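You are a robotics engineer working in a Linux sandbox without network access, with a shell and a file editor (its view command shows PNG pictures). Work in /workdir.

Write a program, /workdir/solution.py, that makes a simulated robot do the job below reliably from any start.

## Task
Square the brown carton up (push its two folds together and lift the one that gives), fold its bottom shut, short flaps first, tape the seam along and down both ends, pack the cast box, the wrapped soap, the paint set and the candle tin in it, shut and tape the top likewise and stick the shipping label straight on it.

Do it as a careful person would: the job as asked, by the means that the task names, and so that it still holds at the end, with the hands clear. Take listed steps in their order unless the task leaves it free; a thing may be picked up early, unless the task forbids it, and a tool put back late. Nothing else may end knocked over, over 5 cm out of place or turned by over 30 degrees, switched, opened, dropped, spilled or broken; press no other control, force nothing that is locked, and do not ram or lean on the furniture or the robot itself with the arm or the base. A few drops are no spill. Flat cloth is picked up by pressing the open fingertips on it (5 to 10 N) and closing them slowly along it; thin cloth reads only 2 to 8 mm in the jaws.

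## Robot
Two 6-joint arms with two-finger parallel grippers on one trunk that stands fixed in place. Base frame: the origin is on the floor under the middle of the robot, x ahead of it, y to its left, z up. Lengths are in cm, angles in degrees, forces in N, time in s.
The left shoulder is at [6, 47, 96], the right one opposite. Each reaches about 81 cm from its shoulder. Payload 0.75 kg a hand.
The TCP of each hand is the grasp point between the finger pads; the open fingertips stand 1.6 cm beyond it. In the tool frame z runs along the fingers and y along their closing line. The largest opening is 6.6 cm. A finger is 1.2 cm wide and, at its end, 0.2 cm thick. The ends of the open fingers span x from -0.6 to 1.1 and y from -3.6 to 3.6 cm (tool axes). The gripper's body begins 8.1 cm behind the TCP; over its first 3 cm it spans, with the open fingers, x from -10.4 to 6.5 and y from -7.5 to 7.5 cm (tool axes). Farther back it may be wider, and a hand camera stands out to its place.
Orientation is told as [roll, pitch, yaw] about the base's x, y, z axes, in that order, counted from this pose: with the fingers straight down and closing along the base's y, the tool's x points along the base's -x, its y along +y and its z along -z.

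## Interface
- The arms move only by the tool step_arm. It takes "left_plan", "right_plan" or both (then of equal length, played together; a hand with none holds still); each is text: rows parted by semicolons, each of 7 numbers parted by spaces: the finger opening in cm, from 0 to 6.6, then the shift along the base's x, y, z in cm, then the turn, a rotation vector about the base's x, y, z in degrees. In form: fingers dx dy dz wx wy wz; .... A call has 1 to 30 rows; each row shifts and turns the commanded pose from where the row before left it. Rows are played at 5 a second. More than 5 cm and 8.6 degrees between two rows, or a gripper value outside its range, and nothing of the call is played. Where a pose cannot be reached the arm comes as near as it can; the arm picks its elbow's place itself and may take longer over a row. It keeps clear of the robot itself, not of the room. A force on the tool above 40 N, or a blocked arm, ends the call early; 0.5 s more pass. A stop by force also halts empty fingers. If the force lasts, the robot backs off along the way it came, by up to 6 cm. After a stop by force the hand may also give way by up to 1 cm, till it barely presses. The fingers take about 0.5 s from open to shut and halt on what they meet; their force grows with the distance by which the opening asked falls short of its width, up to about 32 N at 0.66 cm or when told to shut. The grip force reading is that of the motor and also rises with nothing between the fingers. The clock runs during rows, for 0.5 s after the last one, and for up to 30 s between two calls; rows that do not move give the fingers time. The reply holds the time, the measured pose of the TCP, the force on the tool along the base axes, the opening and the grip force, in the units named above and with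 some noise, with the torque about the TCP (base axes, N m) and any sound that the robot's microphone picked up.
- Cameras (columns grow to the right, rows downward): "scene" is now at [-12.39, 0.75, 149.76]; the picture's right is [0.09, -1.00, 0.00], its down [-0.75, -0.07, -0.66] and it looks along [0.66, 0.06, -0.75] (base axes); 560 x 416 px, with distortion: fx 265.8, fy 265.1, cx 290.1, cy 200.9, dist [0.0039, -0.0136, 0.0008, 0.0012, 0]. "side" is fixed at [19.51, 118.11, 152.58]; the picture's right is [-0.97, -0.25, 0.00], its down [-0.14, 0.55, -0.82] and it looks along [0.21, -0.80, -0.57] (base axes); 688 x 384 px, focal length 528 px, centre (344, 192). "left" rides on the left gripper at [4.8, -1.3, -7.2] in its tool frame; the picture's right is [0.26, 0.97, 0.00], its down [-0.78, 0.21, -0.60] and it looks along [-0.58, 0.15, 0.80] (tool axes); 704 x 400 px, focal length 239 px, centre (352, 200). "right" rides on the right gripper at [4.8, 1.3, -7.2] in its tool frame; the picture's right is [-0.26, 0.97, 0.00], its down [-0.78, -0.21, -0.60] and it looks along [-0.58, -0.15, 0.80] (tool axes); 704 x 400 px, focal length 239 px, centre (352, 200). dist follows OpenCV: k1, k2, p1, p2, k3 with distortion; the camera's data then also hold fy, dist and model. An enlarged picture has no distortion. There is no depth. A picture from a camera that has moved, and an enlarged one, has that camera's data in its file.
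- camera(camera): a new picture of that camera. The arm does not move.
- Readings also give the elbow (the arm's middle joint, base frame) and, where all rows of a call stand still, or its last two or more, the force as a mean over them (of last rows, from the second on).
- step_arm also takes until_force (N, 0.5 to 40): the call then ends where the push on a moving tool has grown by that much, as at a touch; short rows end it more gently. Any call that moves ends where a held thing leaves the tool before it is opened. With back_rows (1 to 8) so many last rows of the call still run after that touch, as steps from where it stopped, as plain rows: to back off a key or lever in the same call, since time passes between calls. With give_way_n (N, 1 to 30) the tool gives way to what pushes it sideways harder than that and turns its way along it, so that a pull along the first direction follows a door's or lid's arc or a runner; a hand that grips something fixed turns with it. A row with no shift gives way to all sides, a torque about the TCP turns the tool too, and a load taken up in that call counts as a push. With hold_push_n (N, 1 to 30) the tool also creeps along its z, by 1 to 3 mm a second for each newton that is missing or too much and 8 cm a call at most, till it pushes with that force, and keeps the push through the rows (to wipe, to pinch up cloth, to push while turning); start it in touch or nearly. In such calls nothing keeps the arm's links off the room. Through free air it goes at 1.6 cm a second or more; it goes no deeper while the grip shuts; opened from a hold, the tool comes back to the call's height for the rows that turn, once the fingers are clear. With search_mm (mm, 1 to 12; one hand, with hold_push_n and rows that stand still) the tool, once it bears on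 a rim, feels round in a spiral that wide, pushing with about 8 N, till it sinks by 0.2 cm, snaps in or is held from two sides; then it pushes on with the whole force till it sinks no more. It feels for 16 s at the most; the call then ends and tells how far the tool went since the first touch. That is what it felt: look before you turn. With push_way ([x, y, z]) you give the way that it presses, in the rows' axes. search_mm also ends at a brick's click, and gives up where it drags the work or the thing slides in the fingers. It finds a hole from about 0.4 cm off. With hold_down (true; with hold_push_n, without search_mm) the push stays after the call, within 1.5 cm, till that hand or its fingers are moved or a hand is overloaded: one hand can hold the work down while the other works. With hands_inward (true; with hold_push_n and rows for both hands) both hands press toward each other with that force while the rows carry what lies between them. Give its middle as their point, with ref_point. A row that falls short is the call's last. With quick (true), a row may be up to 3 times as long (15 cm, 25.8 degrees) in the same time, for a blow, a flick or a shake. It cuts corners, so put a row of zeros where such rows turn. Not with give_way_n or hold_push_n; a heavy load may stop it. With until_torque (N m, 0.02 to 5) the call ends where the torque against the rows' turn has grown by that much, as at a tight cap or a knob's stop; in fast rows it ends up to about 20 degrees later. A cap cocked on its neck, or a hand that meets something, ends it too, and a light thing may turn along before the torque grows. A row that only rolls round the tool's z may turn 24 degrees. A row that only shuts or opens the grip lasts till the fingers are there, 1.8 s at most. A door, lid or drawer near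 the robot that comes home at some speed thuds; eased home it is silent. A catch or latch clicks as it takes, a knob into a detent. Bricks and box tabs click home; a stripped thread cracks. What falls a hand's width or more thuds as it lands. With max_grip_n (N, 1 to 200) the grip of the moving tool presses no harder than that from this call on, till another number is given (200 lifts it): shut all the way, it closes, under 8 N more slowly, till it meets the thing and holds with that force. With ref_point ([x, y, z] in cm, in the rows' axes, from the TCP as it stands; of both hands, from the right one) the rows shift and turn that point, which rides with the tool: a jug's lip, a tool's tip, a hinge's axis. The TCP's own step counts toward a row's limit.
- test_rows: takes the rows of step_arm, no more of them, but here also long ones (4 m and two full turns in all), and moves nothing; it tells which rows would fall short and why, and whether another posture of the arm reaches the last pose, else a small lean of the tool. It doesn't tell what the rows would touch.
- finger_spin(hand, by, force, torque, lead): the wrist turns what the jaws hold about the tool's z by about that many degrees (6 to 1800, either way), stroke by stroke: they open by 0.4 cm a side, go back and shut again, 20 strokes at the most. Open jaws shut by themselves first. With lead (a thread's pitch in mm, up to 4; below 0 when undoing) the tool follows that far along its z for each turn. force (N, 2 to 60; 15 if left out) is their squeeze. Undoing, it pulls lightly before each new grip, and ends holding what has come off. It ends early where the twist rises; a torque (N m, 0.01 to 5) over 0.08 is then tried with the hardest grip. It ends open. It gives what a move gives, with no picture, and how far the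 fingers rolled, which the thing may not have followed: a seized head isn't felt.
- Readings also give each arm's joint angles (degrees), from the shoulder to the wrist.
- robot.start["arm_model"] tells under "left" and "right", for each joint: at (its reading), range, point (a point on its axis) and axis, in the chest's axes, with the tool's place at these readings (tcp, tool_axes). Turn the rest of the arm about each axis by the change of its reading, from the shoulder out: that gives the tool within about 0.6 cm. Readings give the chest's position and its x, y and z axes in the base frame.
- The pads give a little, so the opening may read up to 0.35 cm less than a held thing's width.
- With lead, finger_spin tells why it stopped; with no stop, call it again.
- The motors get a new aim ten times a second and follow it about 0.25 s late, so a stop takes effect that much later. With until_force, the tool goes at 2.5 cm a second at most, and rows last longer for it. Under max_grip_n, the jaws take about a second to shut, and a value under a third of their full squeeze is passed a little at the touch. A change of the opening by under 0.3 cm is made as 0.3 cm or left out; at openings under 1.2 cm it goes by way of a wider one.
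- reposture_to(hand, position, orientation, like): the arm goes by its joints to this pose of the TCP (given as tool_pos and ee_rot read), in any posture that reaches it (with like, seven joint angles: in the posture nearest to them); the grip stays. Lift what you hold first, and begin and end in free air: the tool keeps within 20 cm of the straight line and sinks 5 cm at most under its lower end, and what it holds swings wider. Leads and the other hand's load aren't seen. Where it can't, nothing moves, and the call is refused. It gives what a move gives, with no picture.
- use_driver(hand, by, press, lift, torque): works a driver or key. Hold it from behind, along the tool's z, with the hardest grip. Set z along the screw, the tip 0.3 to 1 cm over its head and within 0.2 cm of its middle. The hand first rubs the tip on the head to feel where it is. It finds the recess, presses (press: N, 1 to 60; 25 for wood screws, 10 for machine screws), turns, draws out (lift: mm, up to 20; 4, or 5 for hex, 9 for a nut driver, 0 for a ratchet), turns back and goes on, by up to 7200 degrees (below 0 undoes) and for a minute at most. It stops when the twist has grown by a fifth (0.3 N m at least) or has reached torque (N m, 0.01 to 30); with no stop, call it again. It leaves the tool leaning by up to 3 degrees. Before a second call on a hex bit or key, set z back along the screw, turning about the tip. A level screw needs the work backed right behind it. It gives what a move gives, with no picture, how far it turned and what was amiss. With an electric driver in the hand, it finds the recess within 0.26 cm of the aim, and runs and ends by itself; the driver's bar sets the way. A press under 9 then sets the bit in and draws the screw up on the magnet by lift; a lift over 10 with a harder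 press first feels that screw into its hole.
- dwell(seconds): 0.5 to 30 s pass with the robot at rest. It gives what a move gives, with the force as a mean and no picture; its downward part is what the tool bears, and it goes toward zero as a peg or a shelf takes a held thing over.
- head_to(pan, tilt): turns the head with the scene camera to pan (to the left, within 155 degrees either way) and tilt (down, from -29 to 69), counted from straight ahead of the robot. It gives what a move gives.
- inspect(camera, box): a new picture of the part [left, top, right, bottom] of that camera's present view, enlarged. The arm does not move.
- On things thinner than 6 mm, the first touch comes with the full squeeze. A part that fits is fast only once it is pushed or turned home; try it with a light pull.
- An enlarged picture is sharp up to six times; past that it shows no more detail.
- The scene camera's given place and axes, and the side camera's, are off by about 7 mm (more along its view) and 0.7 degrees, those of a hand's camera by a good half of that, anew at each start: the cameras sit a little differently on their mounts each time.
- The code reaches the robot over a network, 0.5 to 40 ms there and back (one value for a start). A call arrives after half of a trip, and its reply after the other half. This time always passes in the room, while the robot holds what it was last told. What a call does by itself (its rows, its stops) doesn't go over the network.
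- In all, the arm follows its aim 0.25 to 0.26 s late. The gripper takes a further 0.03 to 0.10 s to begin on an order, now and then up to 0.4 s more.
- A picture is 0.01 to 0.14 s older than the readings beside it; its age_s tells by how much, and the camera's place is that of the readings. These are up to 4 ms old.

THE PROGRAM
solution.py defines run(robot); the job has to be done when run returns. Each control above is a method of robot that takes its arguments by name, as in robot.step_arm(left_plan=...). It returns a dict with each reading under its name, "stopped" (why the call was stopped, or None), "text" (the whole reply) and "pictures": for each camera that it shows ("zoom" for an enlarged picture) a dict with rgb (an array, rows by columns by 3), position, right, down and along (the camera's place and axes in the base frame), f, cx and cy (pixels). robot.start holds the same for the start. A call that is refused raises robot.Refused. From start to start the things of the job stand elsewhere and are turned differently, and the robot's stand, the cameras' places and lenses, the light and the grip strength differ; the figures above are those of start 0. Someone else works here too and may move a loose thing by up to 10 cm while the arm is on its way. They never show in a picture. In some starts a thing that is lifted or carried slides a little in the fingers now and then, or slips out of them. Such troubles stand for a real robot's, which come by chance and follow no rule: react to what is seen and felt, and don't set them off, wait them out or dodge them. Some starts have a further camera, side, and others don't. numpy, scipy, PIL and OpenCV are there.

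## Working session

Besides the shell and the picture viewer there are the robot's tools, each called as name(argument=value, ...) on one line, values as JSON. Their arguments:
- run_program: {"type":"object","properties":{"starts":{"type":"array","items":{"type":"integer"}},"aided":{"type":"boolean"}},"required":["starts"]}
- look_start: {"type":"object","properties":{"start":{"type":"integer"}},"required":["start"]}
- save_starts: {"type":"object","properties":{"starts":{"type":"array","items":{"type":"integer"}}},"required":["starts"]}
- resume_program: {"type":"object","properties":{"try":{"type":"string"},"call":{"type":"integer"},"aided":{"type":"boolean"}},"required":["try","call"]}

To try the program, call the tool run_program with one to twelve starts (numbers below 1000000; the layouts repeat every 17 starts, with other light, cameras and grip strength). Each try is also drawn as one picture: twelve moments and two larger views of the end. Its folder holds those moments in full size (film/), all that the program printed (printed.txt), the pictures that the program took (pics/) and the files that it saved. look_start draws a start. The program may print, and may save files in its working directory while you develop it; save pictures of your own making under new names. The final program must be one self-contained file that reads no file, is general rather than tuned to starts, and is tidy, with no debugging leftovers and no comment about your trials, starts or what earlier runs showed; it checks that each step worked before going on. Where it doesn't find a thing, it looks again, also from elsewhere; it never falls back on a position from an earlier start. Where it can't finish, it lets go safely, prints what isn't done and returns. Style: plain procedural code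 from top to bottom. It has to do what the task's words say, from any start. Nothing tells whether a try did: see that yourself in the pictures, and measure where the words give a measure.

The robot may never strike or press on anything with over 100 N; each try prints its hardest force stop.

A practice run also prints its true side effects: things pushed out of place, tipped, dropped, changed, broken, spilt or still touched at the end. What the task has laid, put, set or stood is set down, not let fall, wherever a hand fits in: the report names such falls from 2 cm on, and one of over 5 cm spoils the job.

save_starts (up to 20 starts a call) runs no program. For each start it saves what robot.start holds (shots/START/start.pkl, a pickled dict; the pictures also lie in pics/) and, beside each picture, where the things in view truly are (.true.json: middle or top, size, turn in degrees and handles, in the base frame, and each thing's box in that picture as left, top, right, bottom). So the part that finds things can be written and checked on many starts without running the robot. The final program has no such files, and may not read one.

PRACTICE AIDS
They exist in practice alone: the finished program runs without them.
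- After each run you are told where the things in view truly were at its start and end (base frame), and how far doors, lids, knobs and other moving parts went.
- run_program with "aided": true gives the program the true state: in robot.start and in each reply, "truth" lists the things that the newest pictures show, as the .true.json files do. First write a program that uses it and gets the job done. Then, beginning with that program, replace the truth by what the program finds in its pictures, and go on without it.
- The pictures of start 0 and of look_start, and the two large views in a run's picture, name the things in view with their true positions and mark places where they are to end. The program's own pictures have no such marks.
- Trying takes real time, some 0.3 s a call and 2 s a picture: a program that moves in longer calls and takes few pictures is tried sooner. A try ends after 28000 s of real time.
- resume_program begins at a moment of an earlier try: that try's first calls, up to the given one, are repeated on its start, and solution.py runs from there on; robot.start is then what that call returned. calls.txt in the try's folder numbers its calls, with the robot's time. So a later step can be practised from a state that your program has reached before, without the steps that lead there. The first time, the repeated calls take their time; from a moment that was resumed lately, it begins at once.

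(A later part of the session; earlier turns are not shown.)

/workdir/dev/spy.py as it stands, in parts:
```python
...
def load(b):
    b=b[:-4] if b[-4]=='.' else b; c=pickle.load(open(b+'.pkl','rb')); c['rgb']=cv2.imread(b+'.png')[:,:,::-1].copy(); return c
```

run_program(starts=[221,222,223,224,226,228,229,231,232,233,236,237], aided=true)

```text
start 221: the program ran to its end; ended at 1034 s after 443 calls; force stops 1, the hardest at 40 N; side effects: none; picture: runs/085_start221/film.png
truly, at the start (base frame, cm): brown carton middle [42.9, 10.0, 74.2], turned -78.0 degrees; cast box middle [39.6, 32.7, 75.5], turned -108.0 degrees; brown carton inside top [38.8, 9.1, 81.8], turned -78.0 degrees; wrapped soap middle [47.6, 32.6, 75.3], turned -90.0 degrees; paint set middle [39.2, -26.5, 75.6], turned -86.0 degrees; candle tin middle [38.5, 43.7, 75.8], turned -109.0 degrees; shipping label middle [62.8, 43.6, 81.5], turned -102.0 degrees; brown carton back bottom flap middle [37.5, -6.5, 75.1], turned to 0.0 degrees (shut 90.0, open 0.0); brown carton back wall middle [45.9, -4.7, 75.1], turned to 178.0 degrees (shut 90.0, open 0.0); brown carton front bottom flap middle [34.4, 8.2, 74.2], turned to 0.0 degrees (shut 90.0, open 0.0); brown carton left bottom flap middle [34.1, 11.7, 74.8], turned to 0.0 degrees (shut 90.0, open 0.0); brown carton left wall middle [42.2, 13.4, 74.8], turned to 2.0 degrees (shut 90.0, open 0.0); brown carton back top flap middle [54.4, -3.0, 75.1], turned to 0.0 degrees (shut 90.0, open 0.0); brown carton front top flap middle [51.3, 11.7, 74.2], turned to 0.0 degrees (shut 90.0, open 0.0); brown carton left top flap middle [50.3, 15.1, 74.8], turned to 0.0 degrees (shut 90.0, open 0.0); label feeder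 middle [65.3, 43.1, 77.7], turned -102.0 degrees
truly, at the end (base frame, cm): brown carton middle [38.7, -12.5, 79.0], turned 156.0 degrees; cast box middle [40.7, -8.3, 77.1], turned 70.0 degrees; brown carton inside top [41.9, -5.4, 75.0], turned 156.0 degrees; wrapped soap middle [35.4, -6.0, 76.1], turned -108.0 degrees; paint set middle [44.3, -8.4, 76.5], turned 69.0 degrees; candle tin middle [42.3, -1.1, 77.3], turned 151.0 degrees; shipping label middle [44.0, -2.8, 84.3], turned -113.0 degrees; candle jar middle [51.0, -75.5, 77.0], turned -90.0 degrees
truly, parts that move: brown carton back bottom flap turns from 90 (shut) to 0 (open) degrees: 0 at the start, -1.5 to 89.4 on the way, 88.3 at the end; brown carton back wall turns from 90 (shut) to 0 (open) degrees: 178 at the start, 45 to 178 on the way, 92.6 at the end; brown carton front bottom flap turns from 90 (shut) to 0 (open) degrees: 0 at the start, -2.9 to 90.6 on the way, 88.3 at the end; brown carton left bottom flap turns from 90 (shut) to 0 (open) degrees: 0 at the start, 0 to 167.5 on the way, 89.7 at the end; brown carton left wall turns from 90 (shut) to 0 (open) degrees: 2 at the start, 2 to 135 on the way, 87.4 at the end; brown carton back top flap turns from 90 (shut) to 0 (open) degrees: 0 at the start, -112.4 to 90.4 on the way, 90.3 at the end; brown carton front top flap turns from 90 (shut) to 0 (open) degrees: 0 at the start, -3.1 to 90.6 on the way, 90.3 at the end; brown carton left top flap turns from 90 (shut) to 0 (open) degrees: 0 at the start, -8.1 to 172 on the way, 99.4 at the end

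start 222: the program ran to its end; ended at 373 s after 178 calls; force stops 6, the hardest at 44 N; side effects: none; picture: runs/085_start222/film.png
truly, at the start (base frame, cm): brown carton middle [32.7, -12.4, 74.2], turned -61.0 degrees; cast box middle [27.0, 10.8, 75.5], turned -88.0 degrees; brown carton inside top [29.1, -14.4, 81.8], turned -61.0 degrees; wrapped soap middle [37.3, 16.9, 75.3], turned 11.0 degrees; paint set middle [26.4, -44.4, 75.6], turned -85.0 degrees; candle tin middle [26.5, 32.8, 75.8], turned 105.0 degrees; shipping label middle [53.3, 16.7, 81.5], turned -76.0 degrees; brown carton back wall middle [40.0, -25.5, 75.1], turned to 178.0 degrees (shut 90.0, open 0.0); red tape gun middle [48.2, -49.1, 76.9], turned 18.0 degrees; brown carton back top flap middle [47.6, -21.3, 75.1], turned to 0.0 degrees (shut 90.0, open 0.0); brown carton left top flap middle [38.2, -5.3, 74.8], turned to 0.0 degrees (shut 90.0, open 0.0); brown carton back bottom flap middle [32.5, -29.7, 75.1], turned to 0.0 degrees (shut 90.0, open 0.0); brown carton left wall middle [31.0, -9.3, 74.8], turned to 2.0 degrees (shut 90.0, open 0.0); brown carton front top flap middle [40.3, -8.2, 74.2], turned to 0.0 degrees (shut 90.0, open 0.0); label feeder middle [55.8, 17.3, 77.7], turned -76.0 degrees; brown carton left bottom flap middle [23.8, -13.3, 74.8], turned to 0.0 degrees (shut 90.0, open 0.0)
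truly, at the end (base frame, cm): brown carton middle [35.9, -10.7, 74.2], turned -73.0 degrees; cast box middle [27.0, 10.8, 75.5], turned -88.0 degrees; brown carton inside top [31.9, -12.0, 81.8], turned -73.0 degrees; wrapped soap middle [37.3, 16.9, 75.3], turned 11.0 degrees; paint set middle [26.4, -44.4, 75.6], turned -85.0 degrees; candle tin middle [26.5, 32.8, 75.8], turned 105.0 degrees; shipping label middle [53.3, 16.7, 81.5], turned -76.0 degrees; red tape gun middle [48.2, -49.1, 76.9], turned 18.0 degrees; brown carton right bottom flap middle [33.5, -30.8, 74.4], turned to -0.0 degrees (shut 90.0, open 0.0); brown carton back bottom flap middle [32.1, -27.6, 75.1], turned to 0.4 degrees (shut 90.0, open 0.0)
truly, parts that move: brown carton back wall turns from 90 (shut) to 0 (open) degrees: 178 at the start, 177.9 to 178 on the way, 178 at the end; brown carton back top flap turns from 90 (shut) to 0 (open) degrees: 0 at the start, 0 to 0.5 on the way, 0.1 at the end; brown carton left top flap turns from 90 (shut) to 0 (open) degrees: 0 at the start, -0.4 to 0.2 on the way, -0.1 at the end; brown carton back bottom flap turns from 90 (shut) to 0 (open) degrees: 0 at the start, 0 to 0.5 on the way, 0.4 at the end; brown carton left wall turns from 90 (shut) to 0 (open) degrees: 2 at the start, 2 to 2.1 on the way, 2 at the end; brown carton front top flap turns from 90 (shut) to 0 (open) degrees: 0 at the start, 0 to 0.8 on the way, 0.3 at the end; brown carton left bottom flap turns from 90 (shut) to 0 (open) degrees: 0 at the start, -0.6 to 3 on the way, -0.5 at the end; brown carton front bottom flap turns from 90 (shut) to 0 (open) degrees: 0 at the start, -2.8 to 0.8 on the way, 0.7 at the end

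start 223: the program ran to its end; ended at 1321 s after 620 calls; force stops 4, the hardest at 52 N; side effects: none; picture: runs/085_start223/film.png
truly, at the start (base frame, cm): brown carton middle [36.4, 4.0, 74.2], turned -102.0 degrees; cast box middle [34.3, 25.6, 75.5], turned 50.0 degrees; brown carton inside top [32.3, 4.8, 81.8], turned -102.0 degrees; wrapped soap middle [29.3, 37.9, 75.3], turned -9.0 degrees; paint set middle [22.9, -32.3, 75.6], turned -76.0 degrees; candle tin middle [47.3, 42.6, 75.8], turned 169.0 degrees; shipping label middle [51.3, 21.5, 81.5], turned -95.0 degrees; brown carton back wall middle [33.2, -10.7, 75.1], turned to 178.0 degrees (shut 90.0, open 0.0); brown carton left wall middle [37.2, 7.4, 74.8], turned to 2.0 degrees (shut 90.0, open 0.0); brown carton back top flap middle [41.7, -12.5, 75.1], turned to 0.0 degrees (shut 90.0, open 0.0); brown carton back bottom flap middle [24.8, -8.9, 75.1], turned to 0.0 degrees (shut 90.0, open 0.0); brown carton front top flap middle [44.8, 2.1, 74.2], turned to 0.0 degrees (shut 90.0, open 0.0); brown carton front bottom flap middle [28.0, 5.8, 74.2], turned to 0.0 degrees (shut 90.0, open 0.0); brown carton left top flap middle [45.2, 5.6, 74.8], turned to 0.0 degrees (shut 90.0, open 0.0); label feeder middle [53.9, 21.3, 77.7], turned -95.0 degrees; brown carton left bottom flap middle [29.1, 9.1, 74.8], turned to 0.0 degrees (shut 90.0, open 0.0)
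truly, at the end (base frame, cm): brown carton middle [32.6, -10.9, 79.0], turned 165.0 degrees; cast box middle [28.3, -4.6, 76.2], turned -102.0 degrees; brown carton inside top [34.5, -3.5, 74.8], turned 165.0 degrees; wrapped soap middle [33.3, -6.5, 76.9], turned 77.0 degrees; paint set middle [37.0, -4.9, 76.2], turned 77.0 degrees; candle tin middle [33.7, 2.5, 77.0], turned -13.0 degrees; shipping label middle [34.8, -0.5, 84.0], turned -116.0 degrees; red tape gun middle [43.2, -39.7, 76.9], turned 41.0 degrees; candle jar middle [36.0, -85.5, 77.0], turned -90.0 degrees
truly, parts that move: brown carton back wall turns from 90 (shut) to 0 (open) degrees: 178 at the start, 45 to 178 on the way, 92.1 at the end; brown carton left wall turns from 90 (shut) to 0 (open) degrees: 2 at the start, 2 to 135 on the way, 87.9 at the end; brown carton back top flap turns from 90 (shut) to 0 (open) degrees: 0 at the start, -121 to 90.4 on the way, 90.3 at the end; brown carton back bottom flap turns from 90 (shut) to 0 (open) degrees: 0 at the start, 0 to 90.6 on the way, 90 at the end; brown carton front top flap turns from 90 (shut) to 0 (open) degrees: 0 at the start, -1.2 to 90.6 on the way, 90 at the end; brown carton front bottom flap turns from 90 (shut) to 0 (open) degrees: 0 at the start, 0 to 90.9 on the way, 90 at the end; brown carton left top flap turns from 90 (shut) to 0 (open) degrees: 0 at the start, -4.8 to 171.6 on the way, 97.7 at the end; brown carton left bottom flap turns from 90 (shut) to 0 (open) degrees: 0 at the start, -1.2 to 171.6 on the way, 89.7 at the end

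start 224: the program ran to its end; ended at 384 s after 173 calls; force stops 7, the hardest at 46 N; side effects: none; picture: runs/085_start224/film.png
truly, at the start (base frame, cm): brown carton middle [39.5, -15.3, 74.2], turned -64.0 degrees; cast box middle [30.8, 26.5, 75.5], turned 46.0 degrees; brown carton inside top [35.7, -17.2, 81.8], turned -64.0 degrees; wrapped soap middle [28.6, 10.8, 75.3], turned -73.0 degrees; paint set middle [23.4, -33.4, 75.6], turned -103.0 degrees; candle tin middle [41.3, 27.5, 75.8], turned -148.0 degrees; shipping label middle [40.7, 11.0, 81.5], turned -126.0 degrees; label feeder middle [42.8, 9.5, 77.7], turned -126.0 degrees; brown carton front bottom flap middle [31.7, -19.1, 74.2], turned to 0.0 degrees (shut 90.0, open 0.0); brown carton left bottom flap middle [30.5, -15.7, 74.8], turned to 0.0 degrees (shut 90.0, open 0.0); brown carton left wall middle [37.9, -12.2, 74.8], turned to 2.0 degrees (shut 90.0, open 0.0); brown carton back bottom flap middle [38.2, -32.6, 75.1], turned to 0.0 degrees (shut 90.0, open 0.0); brown carton back wall middle [46.0, -28.8, 75.1], turned to 178.0 degrees (shut 90.0, open 0.0); brown carton right bottom flap middle [40.1, -35.6, 74.4], turned to -0.0 degrees (shut 90.0, open 0.0); brown carton left top flap middle [45.4, -8.6, 74.8], turned to 0.0 degrees (shut 90.0, open 0.0); brown carton front top flap middle [47.2, -11.6, 74.2], turned to 0.0 degrees (shut 90.0, open 0.0)
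truly, at the end (base frame, cm): brown carton middle [34.4, -11.9, 75.6], turned -82.0 degrees; cast box middle [30.8, 26.5, 75.5], turned 46.0 degrees; brown carton inside top [31.3, -12.4, 83.8], turned -82.0 degrees; wrapped soap middle [28.6, 10.8, 75.3], turned -73.0 degrees; paint set middle [23.5, -34.3, 75.7], turned -96.0 degrees; candle tin middle [41.3, 27.5, 75.8], turned -148.0 degrees; shipping label middle [40.7, 11.0, 81.5], turned -126.0 degrees; red tape gun middle [45.0, -54.9, 76.9], turned 34.0 degrees; brown carton right bottom flap middle [29.1, -31.4, 77.1], turned to 1.9 degrees (shut 90.0, open 0.0); brown carton back bottom flap middle [28.3, -28.0, 77.8], turned to -1.6 degrees (shut 90.0, open 0.0); brown carton right wall middle [37.1, -30.3, 75.9], turned to 2.0 degrees (shut 90.0, open 0.0); brown carton back wall middle [36.7, -26.8, 76.5], turned to 178.0 degrees (shut 90.0, open 0.0)
truly, parts that move: brown carton front bottom flap turns from 90 (shut) to 0 (open) degrees: 0 at the start, -0.3 to 0.3 on the way, -0.3 at the end; brown carton left bottom flap turns from 90 (shut) to 0 (open) degrees: 0 at the start, 0 to 0.5 on the way, 0.5 at the end; brown carton left wall turns from 90 (shut) to 0 (open) degrees: 2 at the start, 2 to 2 on the way, 2 at the end; brown carton back bottom flap turns from 90 (shut) to 0 (open) degrees: 0 at the start, -10 to 0.3 on the way, -1.6 at the end; brown carton back wall turns from 90 (shut) to 0 (open) degrees: 178 at the start, 178 to 178 on the way, 178 at the end; brown carton right bottom flap turns from 90 (shut) to 0 (open) degrees: -0 at the start, -0.1 to 9.9 on the way, 1.9 at the end; brown carton left top flap turns from 90 (shut) to 0 (open) degrees: 0 at the start, -5.9 to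 0 on the way, -1.2 at the end; brown carton front top flap turns from 90 (shut) to 0 (open) degrees: 0 at the start, 0 to 6.6 on the way, 1.6 at the end

start 226: the program ran to its end; ended at 1147 s after 578 calls; force stops 3, the hardest at 43 N; side effects: none; picture: runs/085_start226/film.png
truly, at the start (base frame, cm): brown carton middle [35.5, -2.5, 74.2], turned -90.0 degrees; cast box middle [25.5, 17.5, 75.5], turned -88.0 degrees; brown carton inside top [31.3, -2.5, 81.8], turned -90.0 degrees; wrapped soap middle [36.0, 25.9, 75.3], turned 129.0 degrees; paint set middle [24.5, -37.0, 75.6], turned -88.0 degrees; candle tin middle [30.4, 36.7, 75.8], turned 179.0 degrees; shipping label middle [47.5, 23.0, 81.5], turned -90.0 degrees; label feeder middle [50.1, 23.0, 77.7], turned -90.0 degrees; brown carton back wall middle [35.5, -17.5, 75.1], turned to 178.0 degrees (shut 90.0, open 0.0); brown carton back bottom flap middle [26.9, -17.5, 75.1], turned to 0.0 degrees (shut 90.0, open 0.0); brown carton left wall middle [35.5, 1.0, 74.8], turned to 2.0 degrees (shut 90.0, open 0.0); brown carton front bottom flap middle [26.9, -2.5, 74.2], turned to 0.0 degrees (shut 90.0, open 0.0); brown carton left bottom flap middle [27.3, 1.0, 74.8], turned to 0.0 degrees (shut 90.0, open 0.0); brown carton back top flap middle [44.1, -17.5, 75.1], turned to 0.0 degrees (shut 90.0, open 0.0); brown carton front top flap middle [44.1, -2.5, 74.2], turned to 0.0 degrees (shut 90.0, open 0.0); brown carton left top flap middle [43.7, 1.0, 74.8], turned to 0.0 degrees (shut 90.0, open 0.0)
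truly, at the end (base frame, cm): brown carton middle [32.8, -10.7, 79.0], turned 168.0 degrees; cast box middle [28.7, -5.0, 76.2], turned -95.0 degrees; brown carton inside top [34.5, -3.2, 74.8], turned 168.0 degrees; wrapped soap middle [34.1, -6.3, 76.9], turned 87.0 degrees; paint set middle [37.9, -5.2, 76.3], turned -97.0 degrees; candle tin middle [33.2, 2.7, 77.0], turned -2.0 degrees; shipping label middle [34.8, -0.2, 84.0], turned -103.0 degrees; red tape gun middle [43.1, -44.8, 76.9], turned 31.0 degrees
truly, parts that move: brown carton back wall turns from 90 (shut) to 0 (open) degrees: 178 at the start, 45 to 178 on the way, 92.6 at the end; brown carton back bottom flap turns from 90 (shut) to 0 (open) degrees: 0 at the start, 0 to 90.5 on the way, 90 at the end; brown carton left wall turns from 90 (shut) to 0 (open) degrees: 2 at the start, 2 to 135 on the way, 87.4 at the end; brown carton front bottom flap turns from 90 (shut) to 0 (open) degrees: 0 at the start, -0.1 to 90.6 on the way, 90 at the end; brown carton left bottom flap turns from 90 (shut) to 0 (open) degrees: 0 at the start, -0.3 to 171 on the way, 89.7 at the end; brown carton back top flap turns from 90 (shut) to 0 (open) degrees: 0 at the start, -116.5 to 90.4 on the way, 90.3 at the end; brown carton front top flap turns from 90 (shut) to 0 (open) degrees: 0 at the start, -1.2 to 90.5 on the way, 90 at the end; brown carton left top flap turns from 90 (shut) to 0 (open) degrees: 0 at the start, -14.3 to 168.9 on the way, 98.5 at the end

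start 228: the program ran to its end; ended at 545 s after 269 calls; force stops 2, the hardest at 51 N; side effects: none; picture: runs/085_start228/film.png
truly, at the start (base frame, cm): brown carton middle [31.8, -5.5, 74.2], turned -94.0 degrees; cast box middle [25.9, 20.0, 75.5], turned -113.0 degrees; brown carton inside top [27.6, -5.2, 81.8], turned -94.0 degrees; wrapped soap middle [37.6, 21.9, 75.3], turned 90.0 degrees; paint set middle [29.0, -36.6, 75.6], turned -65.0 degrees; candle tin middle [28.1, 34.4, 75.8], turned 0.0 degrees; shipping label middle [51.4, 22.3, 81.5], turned -62.0 degrees; brown carton left wall middle [32.0, -2.0, 74.8], turned to 2.0 degrees (shut 90.0, open 0.0); brown carton left bottom flap middle [23.8, -1.4, 74.8], turned to 0.0 degrees (shut 90.0, open 0.0); brown carton front bottom flap middle [23.2, -4.9, 74.2], turned to 0.0 degrees (shut 90.0, open 0.0); brown carton back wall middle [30.8, -20.4, 75.1], turned to 178.0 degrees (shut 90.0, open 0.0); brown carton back bottom flap middle [22.2, -19.9, 75.1], turned to 0.0 degrees (shut 90.0, open 0.0); brown carton left top flap middle [40.3, -2.5, 74.8], turned to 0.0 degrees (shut 90.0, open 0.0); brown carton front top flap middle [40.4, -6.0, 74.2], turned to 0.0 degrees (shut 90.0, open 0.0); brown carton back top flap middle [39.5, -21.0, 75.1], turned to 0.0 degrees (shut 90.0, open 0.0); label feeder middle [53.7, 23.5, 77.7], turned -62.0 degrees
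truly, at the end (base frame, cm): brown carton middle [54.1, 3.3, 79.0], turned -80.0 degrees; cast box middle [49.9, 1.2, 76.1], turned 10.0 degrees; brown carton inside top [46.5, 1.9, 74.8], turned -80.0 degrees; wrapped soap middle [42.8, 18.0, 75.3], turned 101.0 degrees; paint set middle [29.0, -36.6, 75.6], turned -65.0 degrees; candle tin middle [28.1, 34.4, 75.8], turned 0.0 degrees; shipping label middle [52.4, 22.9, 81.6], turned -73.0 degrees; red tape gun middle [53.5, -47.2, 76.9], turned 16.0 degrees
truly, parts that move: brown carton left wall turns from 90 (shut) to 0 (open) degrees: 2 at the start, 2 to 135 on the way, 89.4 at the end; brown carton left bottom flap turns from 90 (shut) to 0 (open) degrees: 0 at the start, -2.2 to 168 on the way, 93.4 at the end; brown carton front bottom flap turns from 90 (shut) to 0 (open) degrees: 0 at the start, 0 to 91 on the way, 90.3 at the end; brown carton back wall turns from 90 (shut) to 0 (open) degrees: 178 at the start, 45 to 178 on the way, 90.6 at the end; brown carton back bottom flap turns from 90 (shut) to 0 (open) degrees: 0 at the start, 0 to 90.9 on the way, 90 at the end; brown carton left top flap turns from 90 (shut) to 0 (open) degrees: 0 at the start, 0 to 88.3 on the way, 48.8 at the end; brown carton front top flap turns from 90 (shut) to 0 (open) degrees: 0 at the start, -0.9 to 1.3 on the way, -0.2 at the end; brown carton back top flap turns from 90 (shut) to 0 (open) degrees: 0 at the start, -119.4 to 1.7 on the way, -60.7 at the end

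start 229: the program ran to its end; ended at 38 s after 31 calls; force stops 0; side effects: none; picture: runs/085_start229/film.png
truly, at the start (base frame, cm): brown carton middle [36.1, -4.5, 74.2], turned -97.0 degrees; cast box middle [26.2, 30.7, 75.5], turned 5.0 degrees; brown carton inside top [31.9, -3.9, 81.8], turned -97.0 degrees; wrapped soap middle [27.6, 15.6, 75.3], turned 50.0 degrees; paint set middle [25.7, -41.7, 75.6], turned -109.0 degrees; candle tin middle [48.7, 37.8, 75.8], turned 21.0 degrees; shipping label middle [49.4, 21.4, 81.5], turned -120.0 degrees; brown carton back wall middle [34.2, -19.3, 75.1], turned to 178.0 degrees (shut 90.0, open 0.0); brown carton back bottom flap middle [25.7, -18.2, 75.1], turned to 0.0 degrees (shut 90.0, open 0.0); brown carton back top flap middle [42.8, -20.4, 75.1], turned to 0.0 degrees (shut 90.0, open 0.0); brown carton left wall middle [36.6, -1.0, 74.8], turned to 2.0 degrees (shut 90.0, open 0.0); brown carton front bottom flap middle [27.6, -3.4, 74.2], turned to 0.0 degrees (shut 90.0, open 0.0); brown carton left bottom flap middle [28.4, 0.1, 74.8], turned to 0.0 degrees (shut 90.0, open 0.0); label feeder middle [51.6, 20.1, 77.7], turned -120.0 degrees; brown carton front top flap middle [44.7, -5.6, 74.2], turned to 0.0 degrees (shut 90.0, open 0.0); brown carton left top flap middle [44.7, -2.0, 74.8], turned to 0.0 degrees (shut 90.0, open 0.0)
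truly, at the end (base frame, cm): brown carton middle [36.1, -4.5, 74.2], turned -97.0 degrees; cast box middle [26.2, 30.7, 75.5], turned 5.0 degrees; brown carton inside top [31.9, -3.9, 81.8], turned -97.0 degrees; wrapped soap middle [27.6, 15.6, 75.3], turned 50.0 degrees; paint set middle [25.7, -41.7, 75.6], turned -109.0 degrees; candle tin middle [48.7, 37.8, 75.8], turned 21.0 degrees; shipping label middle [49.4, 21.4, 81.5], turned -120.0 degrees; red tape gun middle [46.1, -42.5, 76.9], turned 56.0 degrees
truly, parts that move: brown carton back wall turns from 90 (shut) to 0 (open) degrees: 178 at the start, 178 to 178 on the way, 178 at the end; brown carton back bottom flap turns from 90 (shut) to 0 (open) degrees: 0 at the start, 0 to 0 on the way, 0 at the end; brown carton back top flap turns from 90 (shut) to 0 (open) degrees: 0 at the start, 0 to 0 on the way, 0 at the end; brown carton left wall turns from 90 (shut) to 0 (open) degrees: 2 at the start, 2 to 2 on the way, 2 at the end; brown carton front bottom flap turns from 90 (shut) to 0 (open) degrees: 0 at the start, 0 to 0 on the way, 0 at the end; brown carton left bottom flap turns from 90 (shut) to 0 (open) degrees: 0 at the start, 0 to 0 on the way, 0 at the end; brown carton front top flap turns from 90 (shut) to 0 (open) degrees: 0 at the start, 0 to 0 on the way, 0 at the end; brown carton left top flap turns from 90 (shut) to 0 (open) degrees: 0 at the start, 0 to 0 on the way, 0 at the end

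start 231: the program ran to its end; ended at 359 s after 166 calls; force stops 16, the hardest at 46 N; side effects: none; picture: runs/085_start231/film.png
truly, at the start (base frame, cm): brown carton middle [29.0, -16.5, 74.2], turned -68.0 degrees; cast box middle [30.4, 16.9, 75.5], turned -149.0 degrees; brown carton inside top [25.1, -18.1, 81.8], turned -68.0 degrees; wrapped soap middle [34.8, 6.1, 75.3], turned 45.0 degrees; paint set middle [22.0, -46.4, 75.6], turned -85.0 degrees; candle tin middle [38.5, 31.1, 75.8], turned 73.0 degrees; shipping label middle [49.3, 10.4, 81.5], turned -72.0 degrees; brown carton back top flap middle [42.7, -27.1, 75.1], turned to 0.0 degrees (shut 90.0, open 0.0); brown carton left top flap middle [35.3, -10.1, 74.8], turned to 0.0 degrees (shut 90.0, open 0.0); brown carton back wall middle [34.7, -30.4, 75.1], turned to 178.0 degrees (shut 90.0, open 0.0); label feeder middle [51.8, 11.2, 77.7], turned -72.0 degrees; brown carton front top flap middle [37.0, -13.2, 74.2], turned to 0.0 degrees (shut 90.0, open 0.0); brown carton left wall middle [27.7, -13.3, 74.8], turned to 2.0 degrees (shut 90.0, open 0.0); brown carton back bottom flap middle [26.7, -33.6, 75.1], turned to 0.0 degrees (shut 90.0, open 0.0); leaflet middle [69.1, -23.7, 87.3], turned -94.0 degrees; brown carton left bottom flap middle [20.0, -16.4, 74.8], turned to 0.0 degrees (shut 90.0, open 0.0)
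truly, at the end (base frame, cm): brown carton middle [32.9, -9.3, 74.2], turned -78.0 degrees; cast box middle [30.4, 16.9, 75.5], turned -149.0 degrees; brown carton inside top [28.8, -10.1, 81.9], turned -78.0 degrees; wrapped soap middle [34.7, 6.9, 75.3], turned 41.0 degrees; paint set middle [21.9, -46.4, 75.6], turned -85.0 degrees; candle tin middle [38.5, 31.1, 75.8], turned 73.0 degrees; shipping label middle [49.3, 10.4, 81.5], turned -72.0 degrees; red tape gun middle [45.9, -56.7, 76.9], turned 14.0 degrees; brown carton right bottom flap middle [28.6, -29.0, 74.4], turned to -0.1 degrees (shut 90.0, open 0.0); brown carton back bottom flap middle [27.5, -25.7, 75.1], turned to 0.5 degrees (shut 90.0, open 0.0); brown carton right wall middle [36.7, -27.4, 74.4], turned to 2.0 degrees (shut 90.0, open 0.0)
truly, parts that move: brown carton back top flap turns from 90 (shut) to 0 (open) degrees: 0 at the start, 0 to 0.6 on the way, 0.5 at the end; brown carton left top flap turns from 90 (shut) to 0 (open) degrees: 0 at the start, -0.8 to 0.3 on the way, 0.3 at the end; brown carton back wall turns from 90 (shut) to 0 (open) degrees: 178 at the start, 177.9 to 178 on the way, 178 at the end; brown carton front top flap turns from 90 (shut) to 0 (open) degrees: 0 at the start, -0.1 to 1 on the way, -0 at the end; brown carton left wall turns from 90 (shut) to 0 (open) degrees: 2 at the start, 2 to 2.1 on the way, 2 at the end; brown carton back bottom flap turns from 90 (shut) to 0 (open) degrees: 0 at the start, -0.9 to 0.5 on the way, 0.5 at the end; brown carton left bottom flap turns from 90 (shut) to 0 (open) degrees: 0 at the start, -0.9 to 4.9 on the way, 0 at the end; brown carton front bottom flap turns from 90 (shut) to 0 (open) degrees: 0 at the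 start, -4.8 to 1.2 on the way, 0.1 at the end

start 232: the program ran to its end; ended at 1444 s after 695 calls; force stops 2, the hardest at 42 N; side effects: none; picture: runs/085_start232/film.png
truly, at the start (base frame, cm): cast box middle [25.5, 25.1, 75.5], turned -113.0 degrees; brown carton inside top [32.5, 6.0, 81.8], turned -86.0 degrees; wrapped soap middle [35.7, 46.4, 75.3], turned -97.0 degrees; paint set middle [23.5, -31.2, 75.6], turned -77.0 degrees; candle tin middle [42.9, 34.3, 75.8], turned 36.0 degrees; shipping label middle [55.2, 29.6, 81.5], turned -72.0 degrees; brown carton front bottom flap middle [28.1, 5.6, 74.2], turned to 0.0 degrees (shut 90.0, open 0.0); brown carton left bottom flap middle [28.2, 9.2, 74.8], turned to 0.0 degrees (shut 90.0, open 0.0); brown carton back bottom flap middle [29.2, -9.3, 75.1], turned to 0.0 degrees (shut 90.0, open 0.0); brown carton left wall middle [36.4, 9.8, 74.8], turned to 2.0 degrees (shut 90.0, open 0.0); brown carton back wall middle [37.8, -8.6, 75.1], turned to 178.0 degrees (shut 90.0, open 0.0); brown carton front top flap middle [45.3, 7.0, 74.2], turned to 0.0 degrees (shut 90.0, open 0.0); brown carton left top flap middle [44.6, 10.5, 74.8], turned to 0.0 degrees (shut 90.0, open 0.0); brown carton back top flap middle [46.4, -8.0, 75.1], turned to 0.0 degrees (shut 90.0, open 0.0); label feeder middle [57.6, 30.4, 77.7], turned -72.0 degrees
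truly, at the end (base frame, cm): brown carton middle [32.4, -10.1, 79.0], turned 166.0 degrees; brown carton inside top [34.3, -2.6, 74.8], turned 166.0 degrees; wrapped soap middle [33.8, -5.4, 76.9], turned 80.0 degrees; paint set middle [37.5, -4.7, 76.3], turned -102.0 degrees; candle tin middle [34.1, 2.1, 76.4], turned -58.0 degrees; shipping label middle [34.6, 0.6, 84.0], turned -105.0 degrees; candle jar middle [36.0, -80.5, 77.0], turned -90.0 degrees; red tape gun middle [43.4, -38.2, 76.9], turned 27.0 degrees; candle jar middle [45.5, -80.5, 77.0], turned -90.0 degrees
truly, parts that move: brown carton front bottom flap turns from 90 (shut) to 0 (open) degrees: 0 at the start, 0 to 90.9 on the way, 90 at the end; brown carton left bottom flap turns from 90 (shut) to 0 (open) degrees: 0 at the start, -1.2 to 168.2 on the way, 89.7 at the end; brown carton back bottom flap turns from 90 (shut) to 0 (open) degrees: 0 at the start, 0 to 90.7 on the way, 90 at the end; brown carton left wall turns from 90 (shut) to 0 (open) degrees: 2 at the start, 2 to 135 on the way, 88.8 at the end; brown carton back wall turns from 90 (shut) to 0 (open) degrees: 178 at the start, 45 to 178 on the way, 91.2 at the end; brown carton front top flap turns from 90 (shut) to 0 (open) degrees: 0 at the start, -1 to 90.7 on the way, 90.1 at the end; brown carton left top flap turns from 90 (shut) to 0 (open) degrees: 0 at the start, -4.5 to 166.1 on the way, 96.4 at the end; brown carton back top flap turns from 90 (shut) to 0 (open) degrees: 0 at the start, -117.4 to 90.5 on the way, 90.3 at the end

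start 233: the program ran to its end; ended at 371 s after 185 calls; force stops 0; side effects: none; picture: runs/085_start233/film.png
truly, at the start (base frame, cm): brown carton middle [35.4, -4.7, 74.2], turned -70.0 degrees; cast box middle [30.7, 17.3, 75.5], turned 102.0 degrees; brown carton inside top [31.4, -6.2, 81.8], turned -70.0 degrees; wrapped soap middle [39.7, 15.3, 75.3], turned -71.0 degrees; paint set middle [27.2, -38.6, 75.6], turned -92.0 degrees; candle tin middle [54.2, 14.5, 75.8], turned -126.0 degrees; shipping label middle [37.6, 32.4, 81.5], turned -91.0 degrees; brown carton left bottom flap middle [26.4, -4.3, 74.8], turned to 0.0 degrees (shut 90.0, open 0.0); brown carton front bottom flap middle [27.3, -7.7, 74.2], turned to 0.0 degrees (shut 90.0, open 0.0); label feeder middle [40.2, 32.3, 77.7], turned -91.0 degrees; brown carton left wall middle [34.2, -1.4, 74.8], turned to 2.0 degrees (shut 90.0, open 0.0); brown carton left top flap middle [41.9, 1.4, 74.8], turned to 0.0 degrees (shut 90.0, open 0.0); brown carton back bottom flap middle [32.4, -21.8, 75.1], turned to 0.0 degrees (shut 90.0, open 0.0); brown carton back wall middle [40.5, -18.8, 75.1], turned to 178.0 degrees (shut 90.0, open 0.0); brown carton front top flap middle [43.5, -1.8, 74.2], turned to 0.0 degrees (shut 90.0, open 0.0); brown carton back top flap middle [48.6, -15.8, 75.1], turned to 0.0 degrees (shut 90.0, open 0.0)
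truly, at the end (base frame, cm): brown carton middle [34.8, -0.5, 74.2], turned -79.0 degrees; cast box middle [30.7, 17.3, 75.5], turned 102.0 degrees; brown carton inside top [30.7, -1.3, 81.8], turned -79.0 degrees; wrapped soap middle [39.7, 15.6, 75.3], turned -73.0 degrees; paint set middle [27.2, -38.6, 75.6], turned -92.0 degrees; candle tin middle [54.2, 14.5, 75.8], turned -126.0 degrees; shipping label middle [37.6, 32.4, 81.5], turned -91.0 degrees; red tape gun middle [49.5, -47.4, 76.9], turned 17.0 degrees; label feeder middle [40.2, 32.3, 77.7], turned -91.0 degrees
truly, parts that move: brown carton left bottom flap turns from 90 (shut) to 0 (open) degrees: 0 at the start, -0.2 to 0 on the way, -0.2 at the end; brown carton front bottom flap turns from 90 (shut) to 0 (open) degrees: 0 at the start, 0 to 0.6 on the way, 0.4 at the end; brown carton left wall turns from 90 (shut) to 0 (open) degrees: 2 at the start, 2 to 2.1 on the way, 2 at the end; brown carton left top flap turns from 90 (shut) to 0 (open) degrees: 0 at the start, -0.2 to 0 on the way, -0.2 at the end; brown carton back bottom flap turns from 90 (shut) to 0 (open) degrees: 0 at the start, 0 to 0.5 on the way, 0.5 at the end; brown carton back wall turns from 90 (shut) to 0 (open) degrees: 178 at the start, 178 to 178 on the way, 178 at the end; brown carton front top flap turns from 90 (shut) to 0 (open) degrees: 0 at the start, 0 to 0.6 on the way, 0.4 at the end; brown carton back top flap turns from 90 (shut) to 0 (open) degrees: 0 at the start, 0 to 0.4 on the way, 0.4 at the end

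start 236: the program ran to its end; ended at 1154 s after 569 calls; force stops 4, the hardest at 43 N; side effects: none; picture: runs/085_start236/film.png
truly, at the start (base frame, cm): brown carton middle [35.5, -12.5, 74.2], turned -90.0 degrees; cast box middle [25.5, 7.5, 75.5], turned -88.0 degrees; brown carton inside top [31.3, -12.5, 81.8], turned -90.0 degrees; wrapped soap middle [37.5, 7.0, 75.3], turned 151.0 degrees; paint set middle [24.5, -47.0, 75.6], turned -88.0 degrees; candle tin middle [36.1, 21.9, 75.8], turned 41.0 degrees; shipping label middle [47.5, 13.0, 81.5], turned -90.0 degrees; brown carton back top flap middle [44.1, -27.5, 75.1], turned to 0.0 degrees (shut 90.0, open 0.0); brown carton back wall middle [35.5, -27.5, 75.1], turned to 178.0 degrees (shut 90.0, open 0.0); brown carton front top flap middle [44.1, -12.5, 74.2], turned to 0.0 degrees (shut 90.0, open 0.0); brown carton back bottom flap middle [26.9, -27.5, 75.1], turned to 0.0 degrees (shut 90.0, open 0.0); brown carton left top flap middle [43.7, -9.0, 74.8], turned to 0.0 degrees (shut 90.0, open 0.0); brown carton left wall middle [35.5, -9.0, 74.8], turned to 2.0 degrees (shut 90.0, open 0.0); red tape gun middle [42.9, -54.4, 76.9], turned 32.0 degrees; brown carton front bottom flap middle [26.9, -12.5, 74.2], turned to 0.0 degrees (shut 90.0, open 0.0); leaflet middle [72.9, -20.0, 87.3], turned -90.0 degrees
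truly, at the end (base frame, cm): brown carton middle [33.6, -15.8, 79.0], turned 176.0 degrees; cast box middle [33.6, -11.3, 77.0], turned -93.0 degrees; brown carton inside top [34.2, -8.2, 74.8], turned 176.0 degrees; wrapped soap middle [28.4, -10.2, 76.0], turned 87.0 degrees; paint set middle [37.2, -9.4, 76.2], turned -93.0 degrees; candle tin middle [33.2, -2.5, 77.0], turned -6.0 degrees; shipping label middle [34.3, -5.0, 84.0], turned -95.0 degrees; red tape gun middle [42.3, -54.5, 76.9], turned 34.0 degrees
truly, parts that move: brown carton back top flap turns from 90 (shut) to 0 (open) degrees: 0 at the start, -115.3 to 90.8 on the way, 90.6 at the end; brown carton back wall turns from 90 (shut) to 0 (open) degrees: 178 at the start, 45 to 178 on the way, 90.6 at the end; brown carton front top flap turns from 90 (shut) to 0 (open) degrees: 0 at the start, -1.2 to 91.2 on the way, 90.7 at the end; brown carton back bottom flap turns from 90 (shut) to 0 (open) degrees: 0 at the start, 0 to 90.9 on the way, 90 at the end; brown carton left top flap turns from 90 (shut) to 0 (open) degrees: 0 at the start, -7 to 169.3 on the way, 99.2 at the end; brown carton left wall turns from 90 (shut) to 0 (open) degrees: 2 at the start, 2 to 135 on the way, 89.4 at the end; brown carton front bottom flap turns from 90 (shut) to 0 (open) degrees: 0 at the start, 0 to 91.5 on the way, 90 at the end; brown carton left bottom flap turns from 90 (shut) to 0 (open) degrees: 0 at the start, -1.1 to 168.7 on the way, 89.7 at the end

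start 237: the program ran to its end; ended at 1688 s after 800 calls; force stops 0; side effects: none; picture: runs/085_start237/film.png
truly, at the start (base frame, cm): cast box middle [29.8, 22.7, 75.5], turned 0.0 degrees; brown carton inside top [32.1, 0.6, 81.8], turned -64.0 degrees; wrapped soap middle [40.3, 26.5, 75.3], turned -84.0 degrees; paint set middle [26.2, -32.1, 75.6], turned -53.0 degrees; candle tin middle [39.8, 48.3, 75.8], turned -37.0 degrees; shipping label middle [51.2, 25.9, 81.5], turned -107.0 degrees; label feeder middle [53.7, 25.1, 77.7], turned -107.0 degrees; brown carton left bottom flap middle [26.9, 1.9, 74.8], turned to 0.0 degrees (shut 90.0, open 0.0); brown carton front bottom flap middle [28.1, -1.4, 74.2], turned to 0.0 degrees (shut 90.0, open 0.0); brown carton back bottom flap middle [34.8, -14.8, 75.1], turned to 0.0 degrees (shut 90.0, open 0.0); brown carton left wall middle [34.3, 5.6, 74.8], turned to 2.0 degrees (shut 90.0, open 0.0); brown carton left top flap middle [41.7, 9.3, 74.8], turned to 0.0 degrees (shut 90.0, open 0.0); brown carton back wall middle [42.5, -11.0, 75.1], turned to 178.0 degrees (shut 90.0, open 0.0); brown carton front top flap middle [43.6, 6.3, 74.2], turned to 0.0 degrees (shut 90.0, open 0.0); brown carton back top flap middle [50.2, -7.1, 75.1], turned to 0.0 degrees (shut 90.0, open 0.0)
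truly, at the end (base frame, cm): brown carton middle [33.0, -10.4, 79.0], turned 169.0 degrees; cast box middle [28.8, -4.1, 76.2], turned 81.0 degrees; brown carton inside top [34.5, -2.8, 74.8], turned 169.0 degrees; wrapped soap middle [33.9, -6.2, 76.9], turned -97.0 degrees; paint set middle [37.4, -4.2, 76.3], turned 83.0 degrees; candle tin middle [33.0, 1.8, 77.0], turned 170.0 degrees; shipping label middle [35.1, 0.5, 84.0], turned -101.0 degrees; candle jar middle [36.0, -80.5, 77.0], turned -90.0 degrees; candle jar middle [45.5, -80.5, 77.0], turned -90.0 degrees; red tape gun middle [48.4, -36.4, 76.9], turned 32.0 degrees; candle jar middle [36.0, -89.5, 77.0], turned -90.0 degrees
truly, parts that move: brown carton left bottom flap turns from 90 (shut) to 0 (open) degrees: 0 at the start, -1.8 to 168.7 on the way, 89.7 at the end; brown carton front bottom flap turns from 90 (shut) to 0 (open) degrees: 0 at the start, 0 to 90.9 on the way, 90 at the end; brown carton back bottom flap turns from 90 (shut) to 0 (open) degrees: 0 at the start, 0 to 90.8 on the way, 90 at the end; brown carton left wall turns from 90 (shut) to 0 (open) degrees: 2 at the start, 2 to 135 on the way, 88.8 at the end; brown carton left top flap turns from 90 (shut) to 0 (open) degrees: 0 at the start, -3.4 to 170.1 on the way, 99.5 at the end; brown carton back wall turns from 90 (shut) to 0 (open) degrees: 178 at the start, 45 to 178 on the way, 91.2 at the end; brown carton front top flap turns from 90 (shut) to 0 (open) degrees: 0 at the start, -1.3 to 90.8 on the way, 90 at the end; brown carton back top flap turns from 90 (shut) to 0 (open) degrees: 0 at the start, -116.9 to 90.6 on the way, 90.3 at the end
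```

```bash
cd /workdir; grep -H "==\|FAILED" runs/085*/log.txt | sed 's/runs.085_start//; s/.log.txt:/ /' | awk '{k=$1; if(k!=p){printf "\n%s:",k; p=k}; if($3=="FAILED"){printf " %s",$0} else {for(i=4;i<=NF;i++) if($i ~ /^t=/) printf " %s@%s/%s",$4,$2,substr($i,3)}}' | cut -c1-260; cat > /tmp/sq.py <<'E'
import pickle,glob,numpy as np,re,sys
for f in sorted(glob.glob('runs/%s*/hist.pkl'%sys.argv[1])):
    H=pickle.load(open(f,'rb')); L=open(f.replace('hist.pkl','log.txt')).read().splitlines()
    out=[]
    for i,l in enumerate(L):
        w=l.split()
        if len(w)>1 and (w[1]=='risen?' or (w[1]=='!' and 'raise_walls' in l)):
            out.append(w[2] if w[1]!='!' else 'STOP' if 'limit' in l else 'OOR')
    print(f[14:17],*out)
E
echo; python3 /tmp/sq.py 085; ./lgs 085_start229 0 3 "" 200 | tail -12
```

```text
221: 0@2/1 1@27/36 2@30/36 3@91/184 4@104/219 5@188/419 6@203/458 7@326/749 8@409/951 END@443/1034
222: 0@2/1 1@27/37 2@30/37 222 178 FAILED Trouble('the carton does not square up')  | (35.9,-10.7,74.2) -73 0 
223: 0@2/1 1@27/35 2@30/35 3@107/216 4@119/246 5@262/579 6@277/617 7@368/833 8@548/1253 END@581/1320
224: 0@2/1 1@27/35 2@30/35 224 173 FAILED Trouble('the carton does not square up')  | (34.4,-11.9,75.6) -82 8 
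226: 0@2/1 1@27/34 2@30/34 3@86/169 4@98/199 5@181/400 6@196/438 7@285/641 8@475/1080 END@510/1147
228: 0@2/1 1@27/35 2@30/35 3@66/127 4@78/157 5@161/357 6@176/395 228 245 FAILED Trouble('I cannot take hold of the wrapped soap')  | (54.1,3.3,79.0) -80 90 
229: 0@2/1 1@27/34 229  31 FAILED Trouble('I do not find the candle tin')  | (36.1,-4.5,74.2) -97 0 
231: 0@2/1 1@27/34 2@30/34 231 166 FAILED Trouble('the carton does not square up')  | (32.9,-9.3,74.2) -78 0 
232: 0@2/1 1@27/36 2@30/36 3@76/149 4@88/179 5@272/609 6@287/647 7@377/851 8@597/1376 END@633/1443
233: 0@2/1 1@27/34 2@30/34 233 185 FAILED Trouble('the carton does not square up')  | (34.8,-0.5,74.2) -79 0 
236: 0@2/1 1@27/35 2@30/35 3@139/296 4@153/339 5@236/541 6@251/580 7@381/884 8@463/1085 END@501/1154
237: 0@2/1 1@27/36 2@30/36 3@180/375 4@192/404 5@403/885 6@418/924 7@518/1153 8@723/1616 END@760/1688

221 0.00 0.12 0.00 1.00
222 0.25 0.25 0.25 0.25 0.25 0.25 0.25 0.25 STOP STOP STOP 0.12 0.12
223 STOP STOP STOP STOP 1.00
224 0.25 0.25 0.25 0.25 0.25 0.25 0.25 STOP STOP STOP STOP STOP
226 STOP STOP 1.00
228 1.00
229
231 STOP STOP STOP STOP STOP STOP STOP STOP STOP STOP STOP STOP STOP
232 STOP STOP 1.00
233 0.25 0.12 0.25 0.25 0.25 0.25 0.25 0.25 0.25 0.12 0.12 0.12 0.12 0.12
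236 STOP STOP STOP 0.25 0.25 STOP 1.00
237 0.12 0.12 0.12 0.12 0.12 0.12 0.00 0.12 0.12 0.12 0.00 1.00
 26 cal [-1.21 0.43 0.22 0.07 -0.88 0.77 0.52 -0.35 -0.12 -2.21 2.61 2.14 1.47 -0.37 -0.19 -2.91 2.01 -3.56] miss 0.06 [0.15 0.16 0.17 0.27]
 27 == 1 finding the things t=34 wall=107
 28 table (18, np.float64(63.0)) -13.5 None
 29 saw feeder [ 51.15 20.49 -29.9 ] 0.95 
 29 saw candle tin [19.21 29.73 0. ] 0.45 err [-29.49 -8.07 -0. ]
 29 saw wrapped soap [26.84 15.77 49.79] 1.0 err [-0.76 0.17 -0.21]
 29 saw cast box [25.36 30.99 5.67] 0.99 err [-0.84 0.29 0.67]
 31 saw feeder [ 51.15 20.49 -29.6 ] 0.94 
 31 saw candle tin [19.15 29.91 0. ] 0.45 err [-29.55 -7.89 -0. ]
 31 saw wrapped soap [26.84 15.77 49.79] 1.0 err [-0.76 0.17 -0.21]
 31 saw cast box [25.36 30.99 5.67] 0.99 err [-0.84 0.29 0.67]
 31 FAILED Trouble('I do not find the candle tin') | (36.1,-4.5,74.2) -97 0 
```

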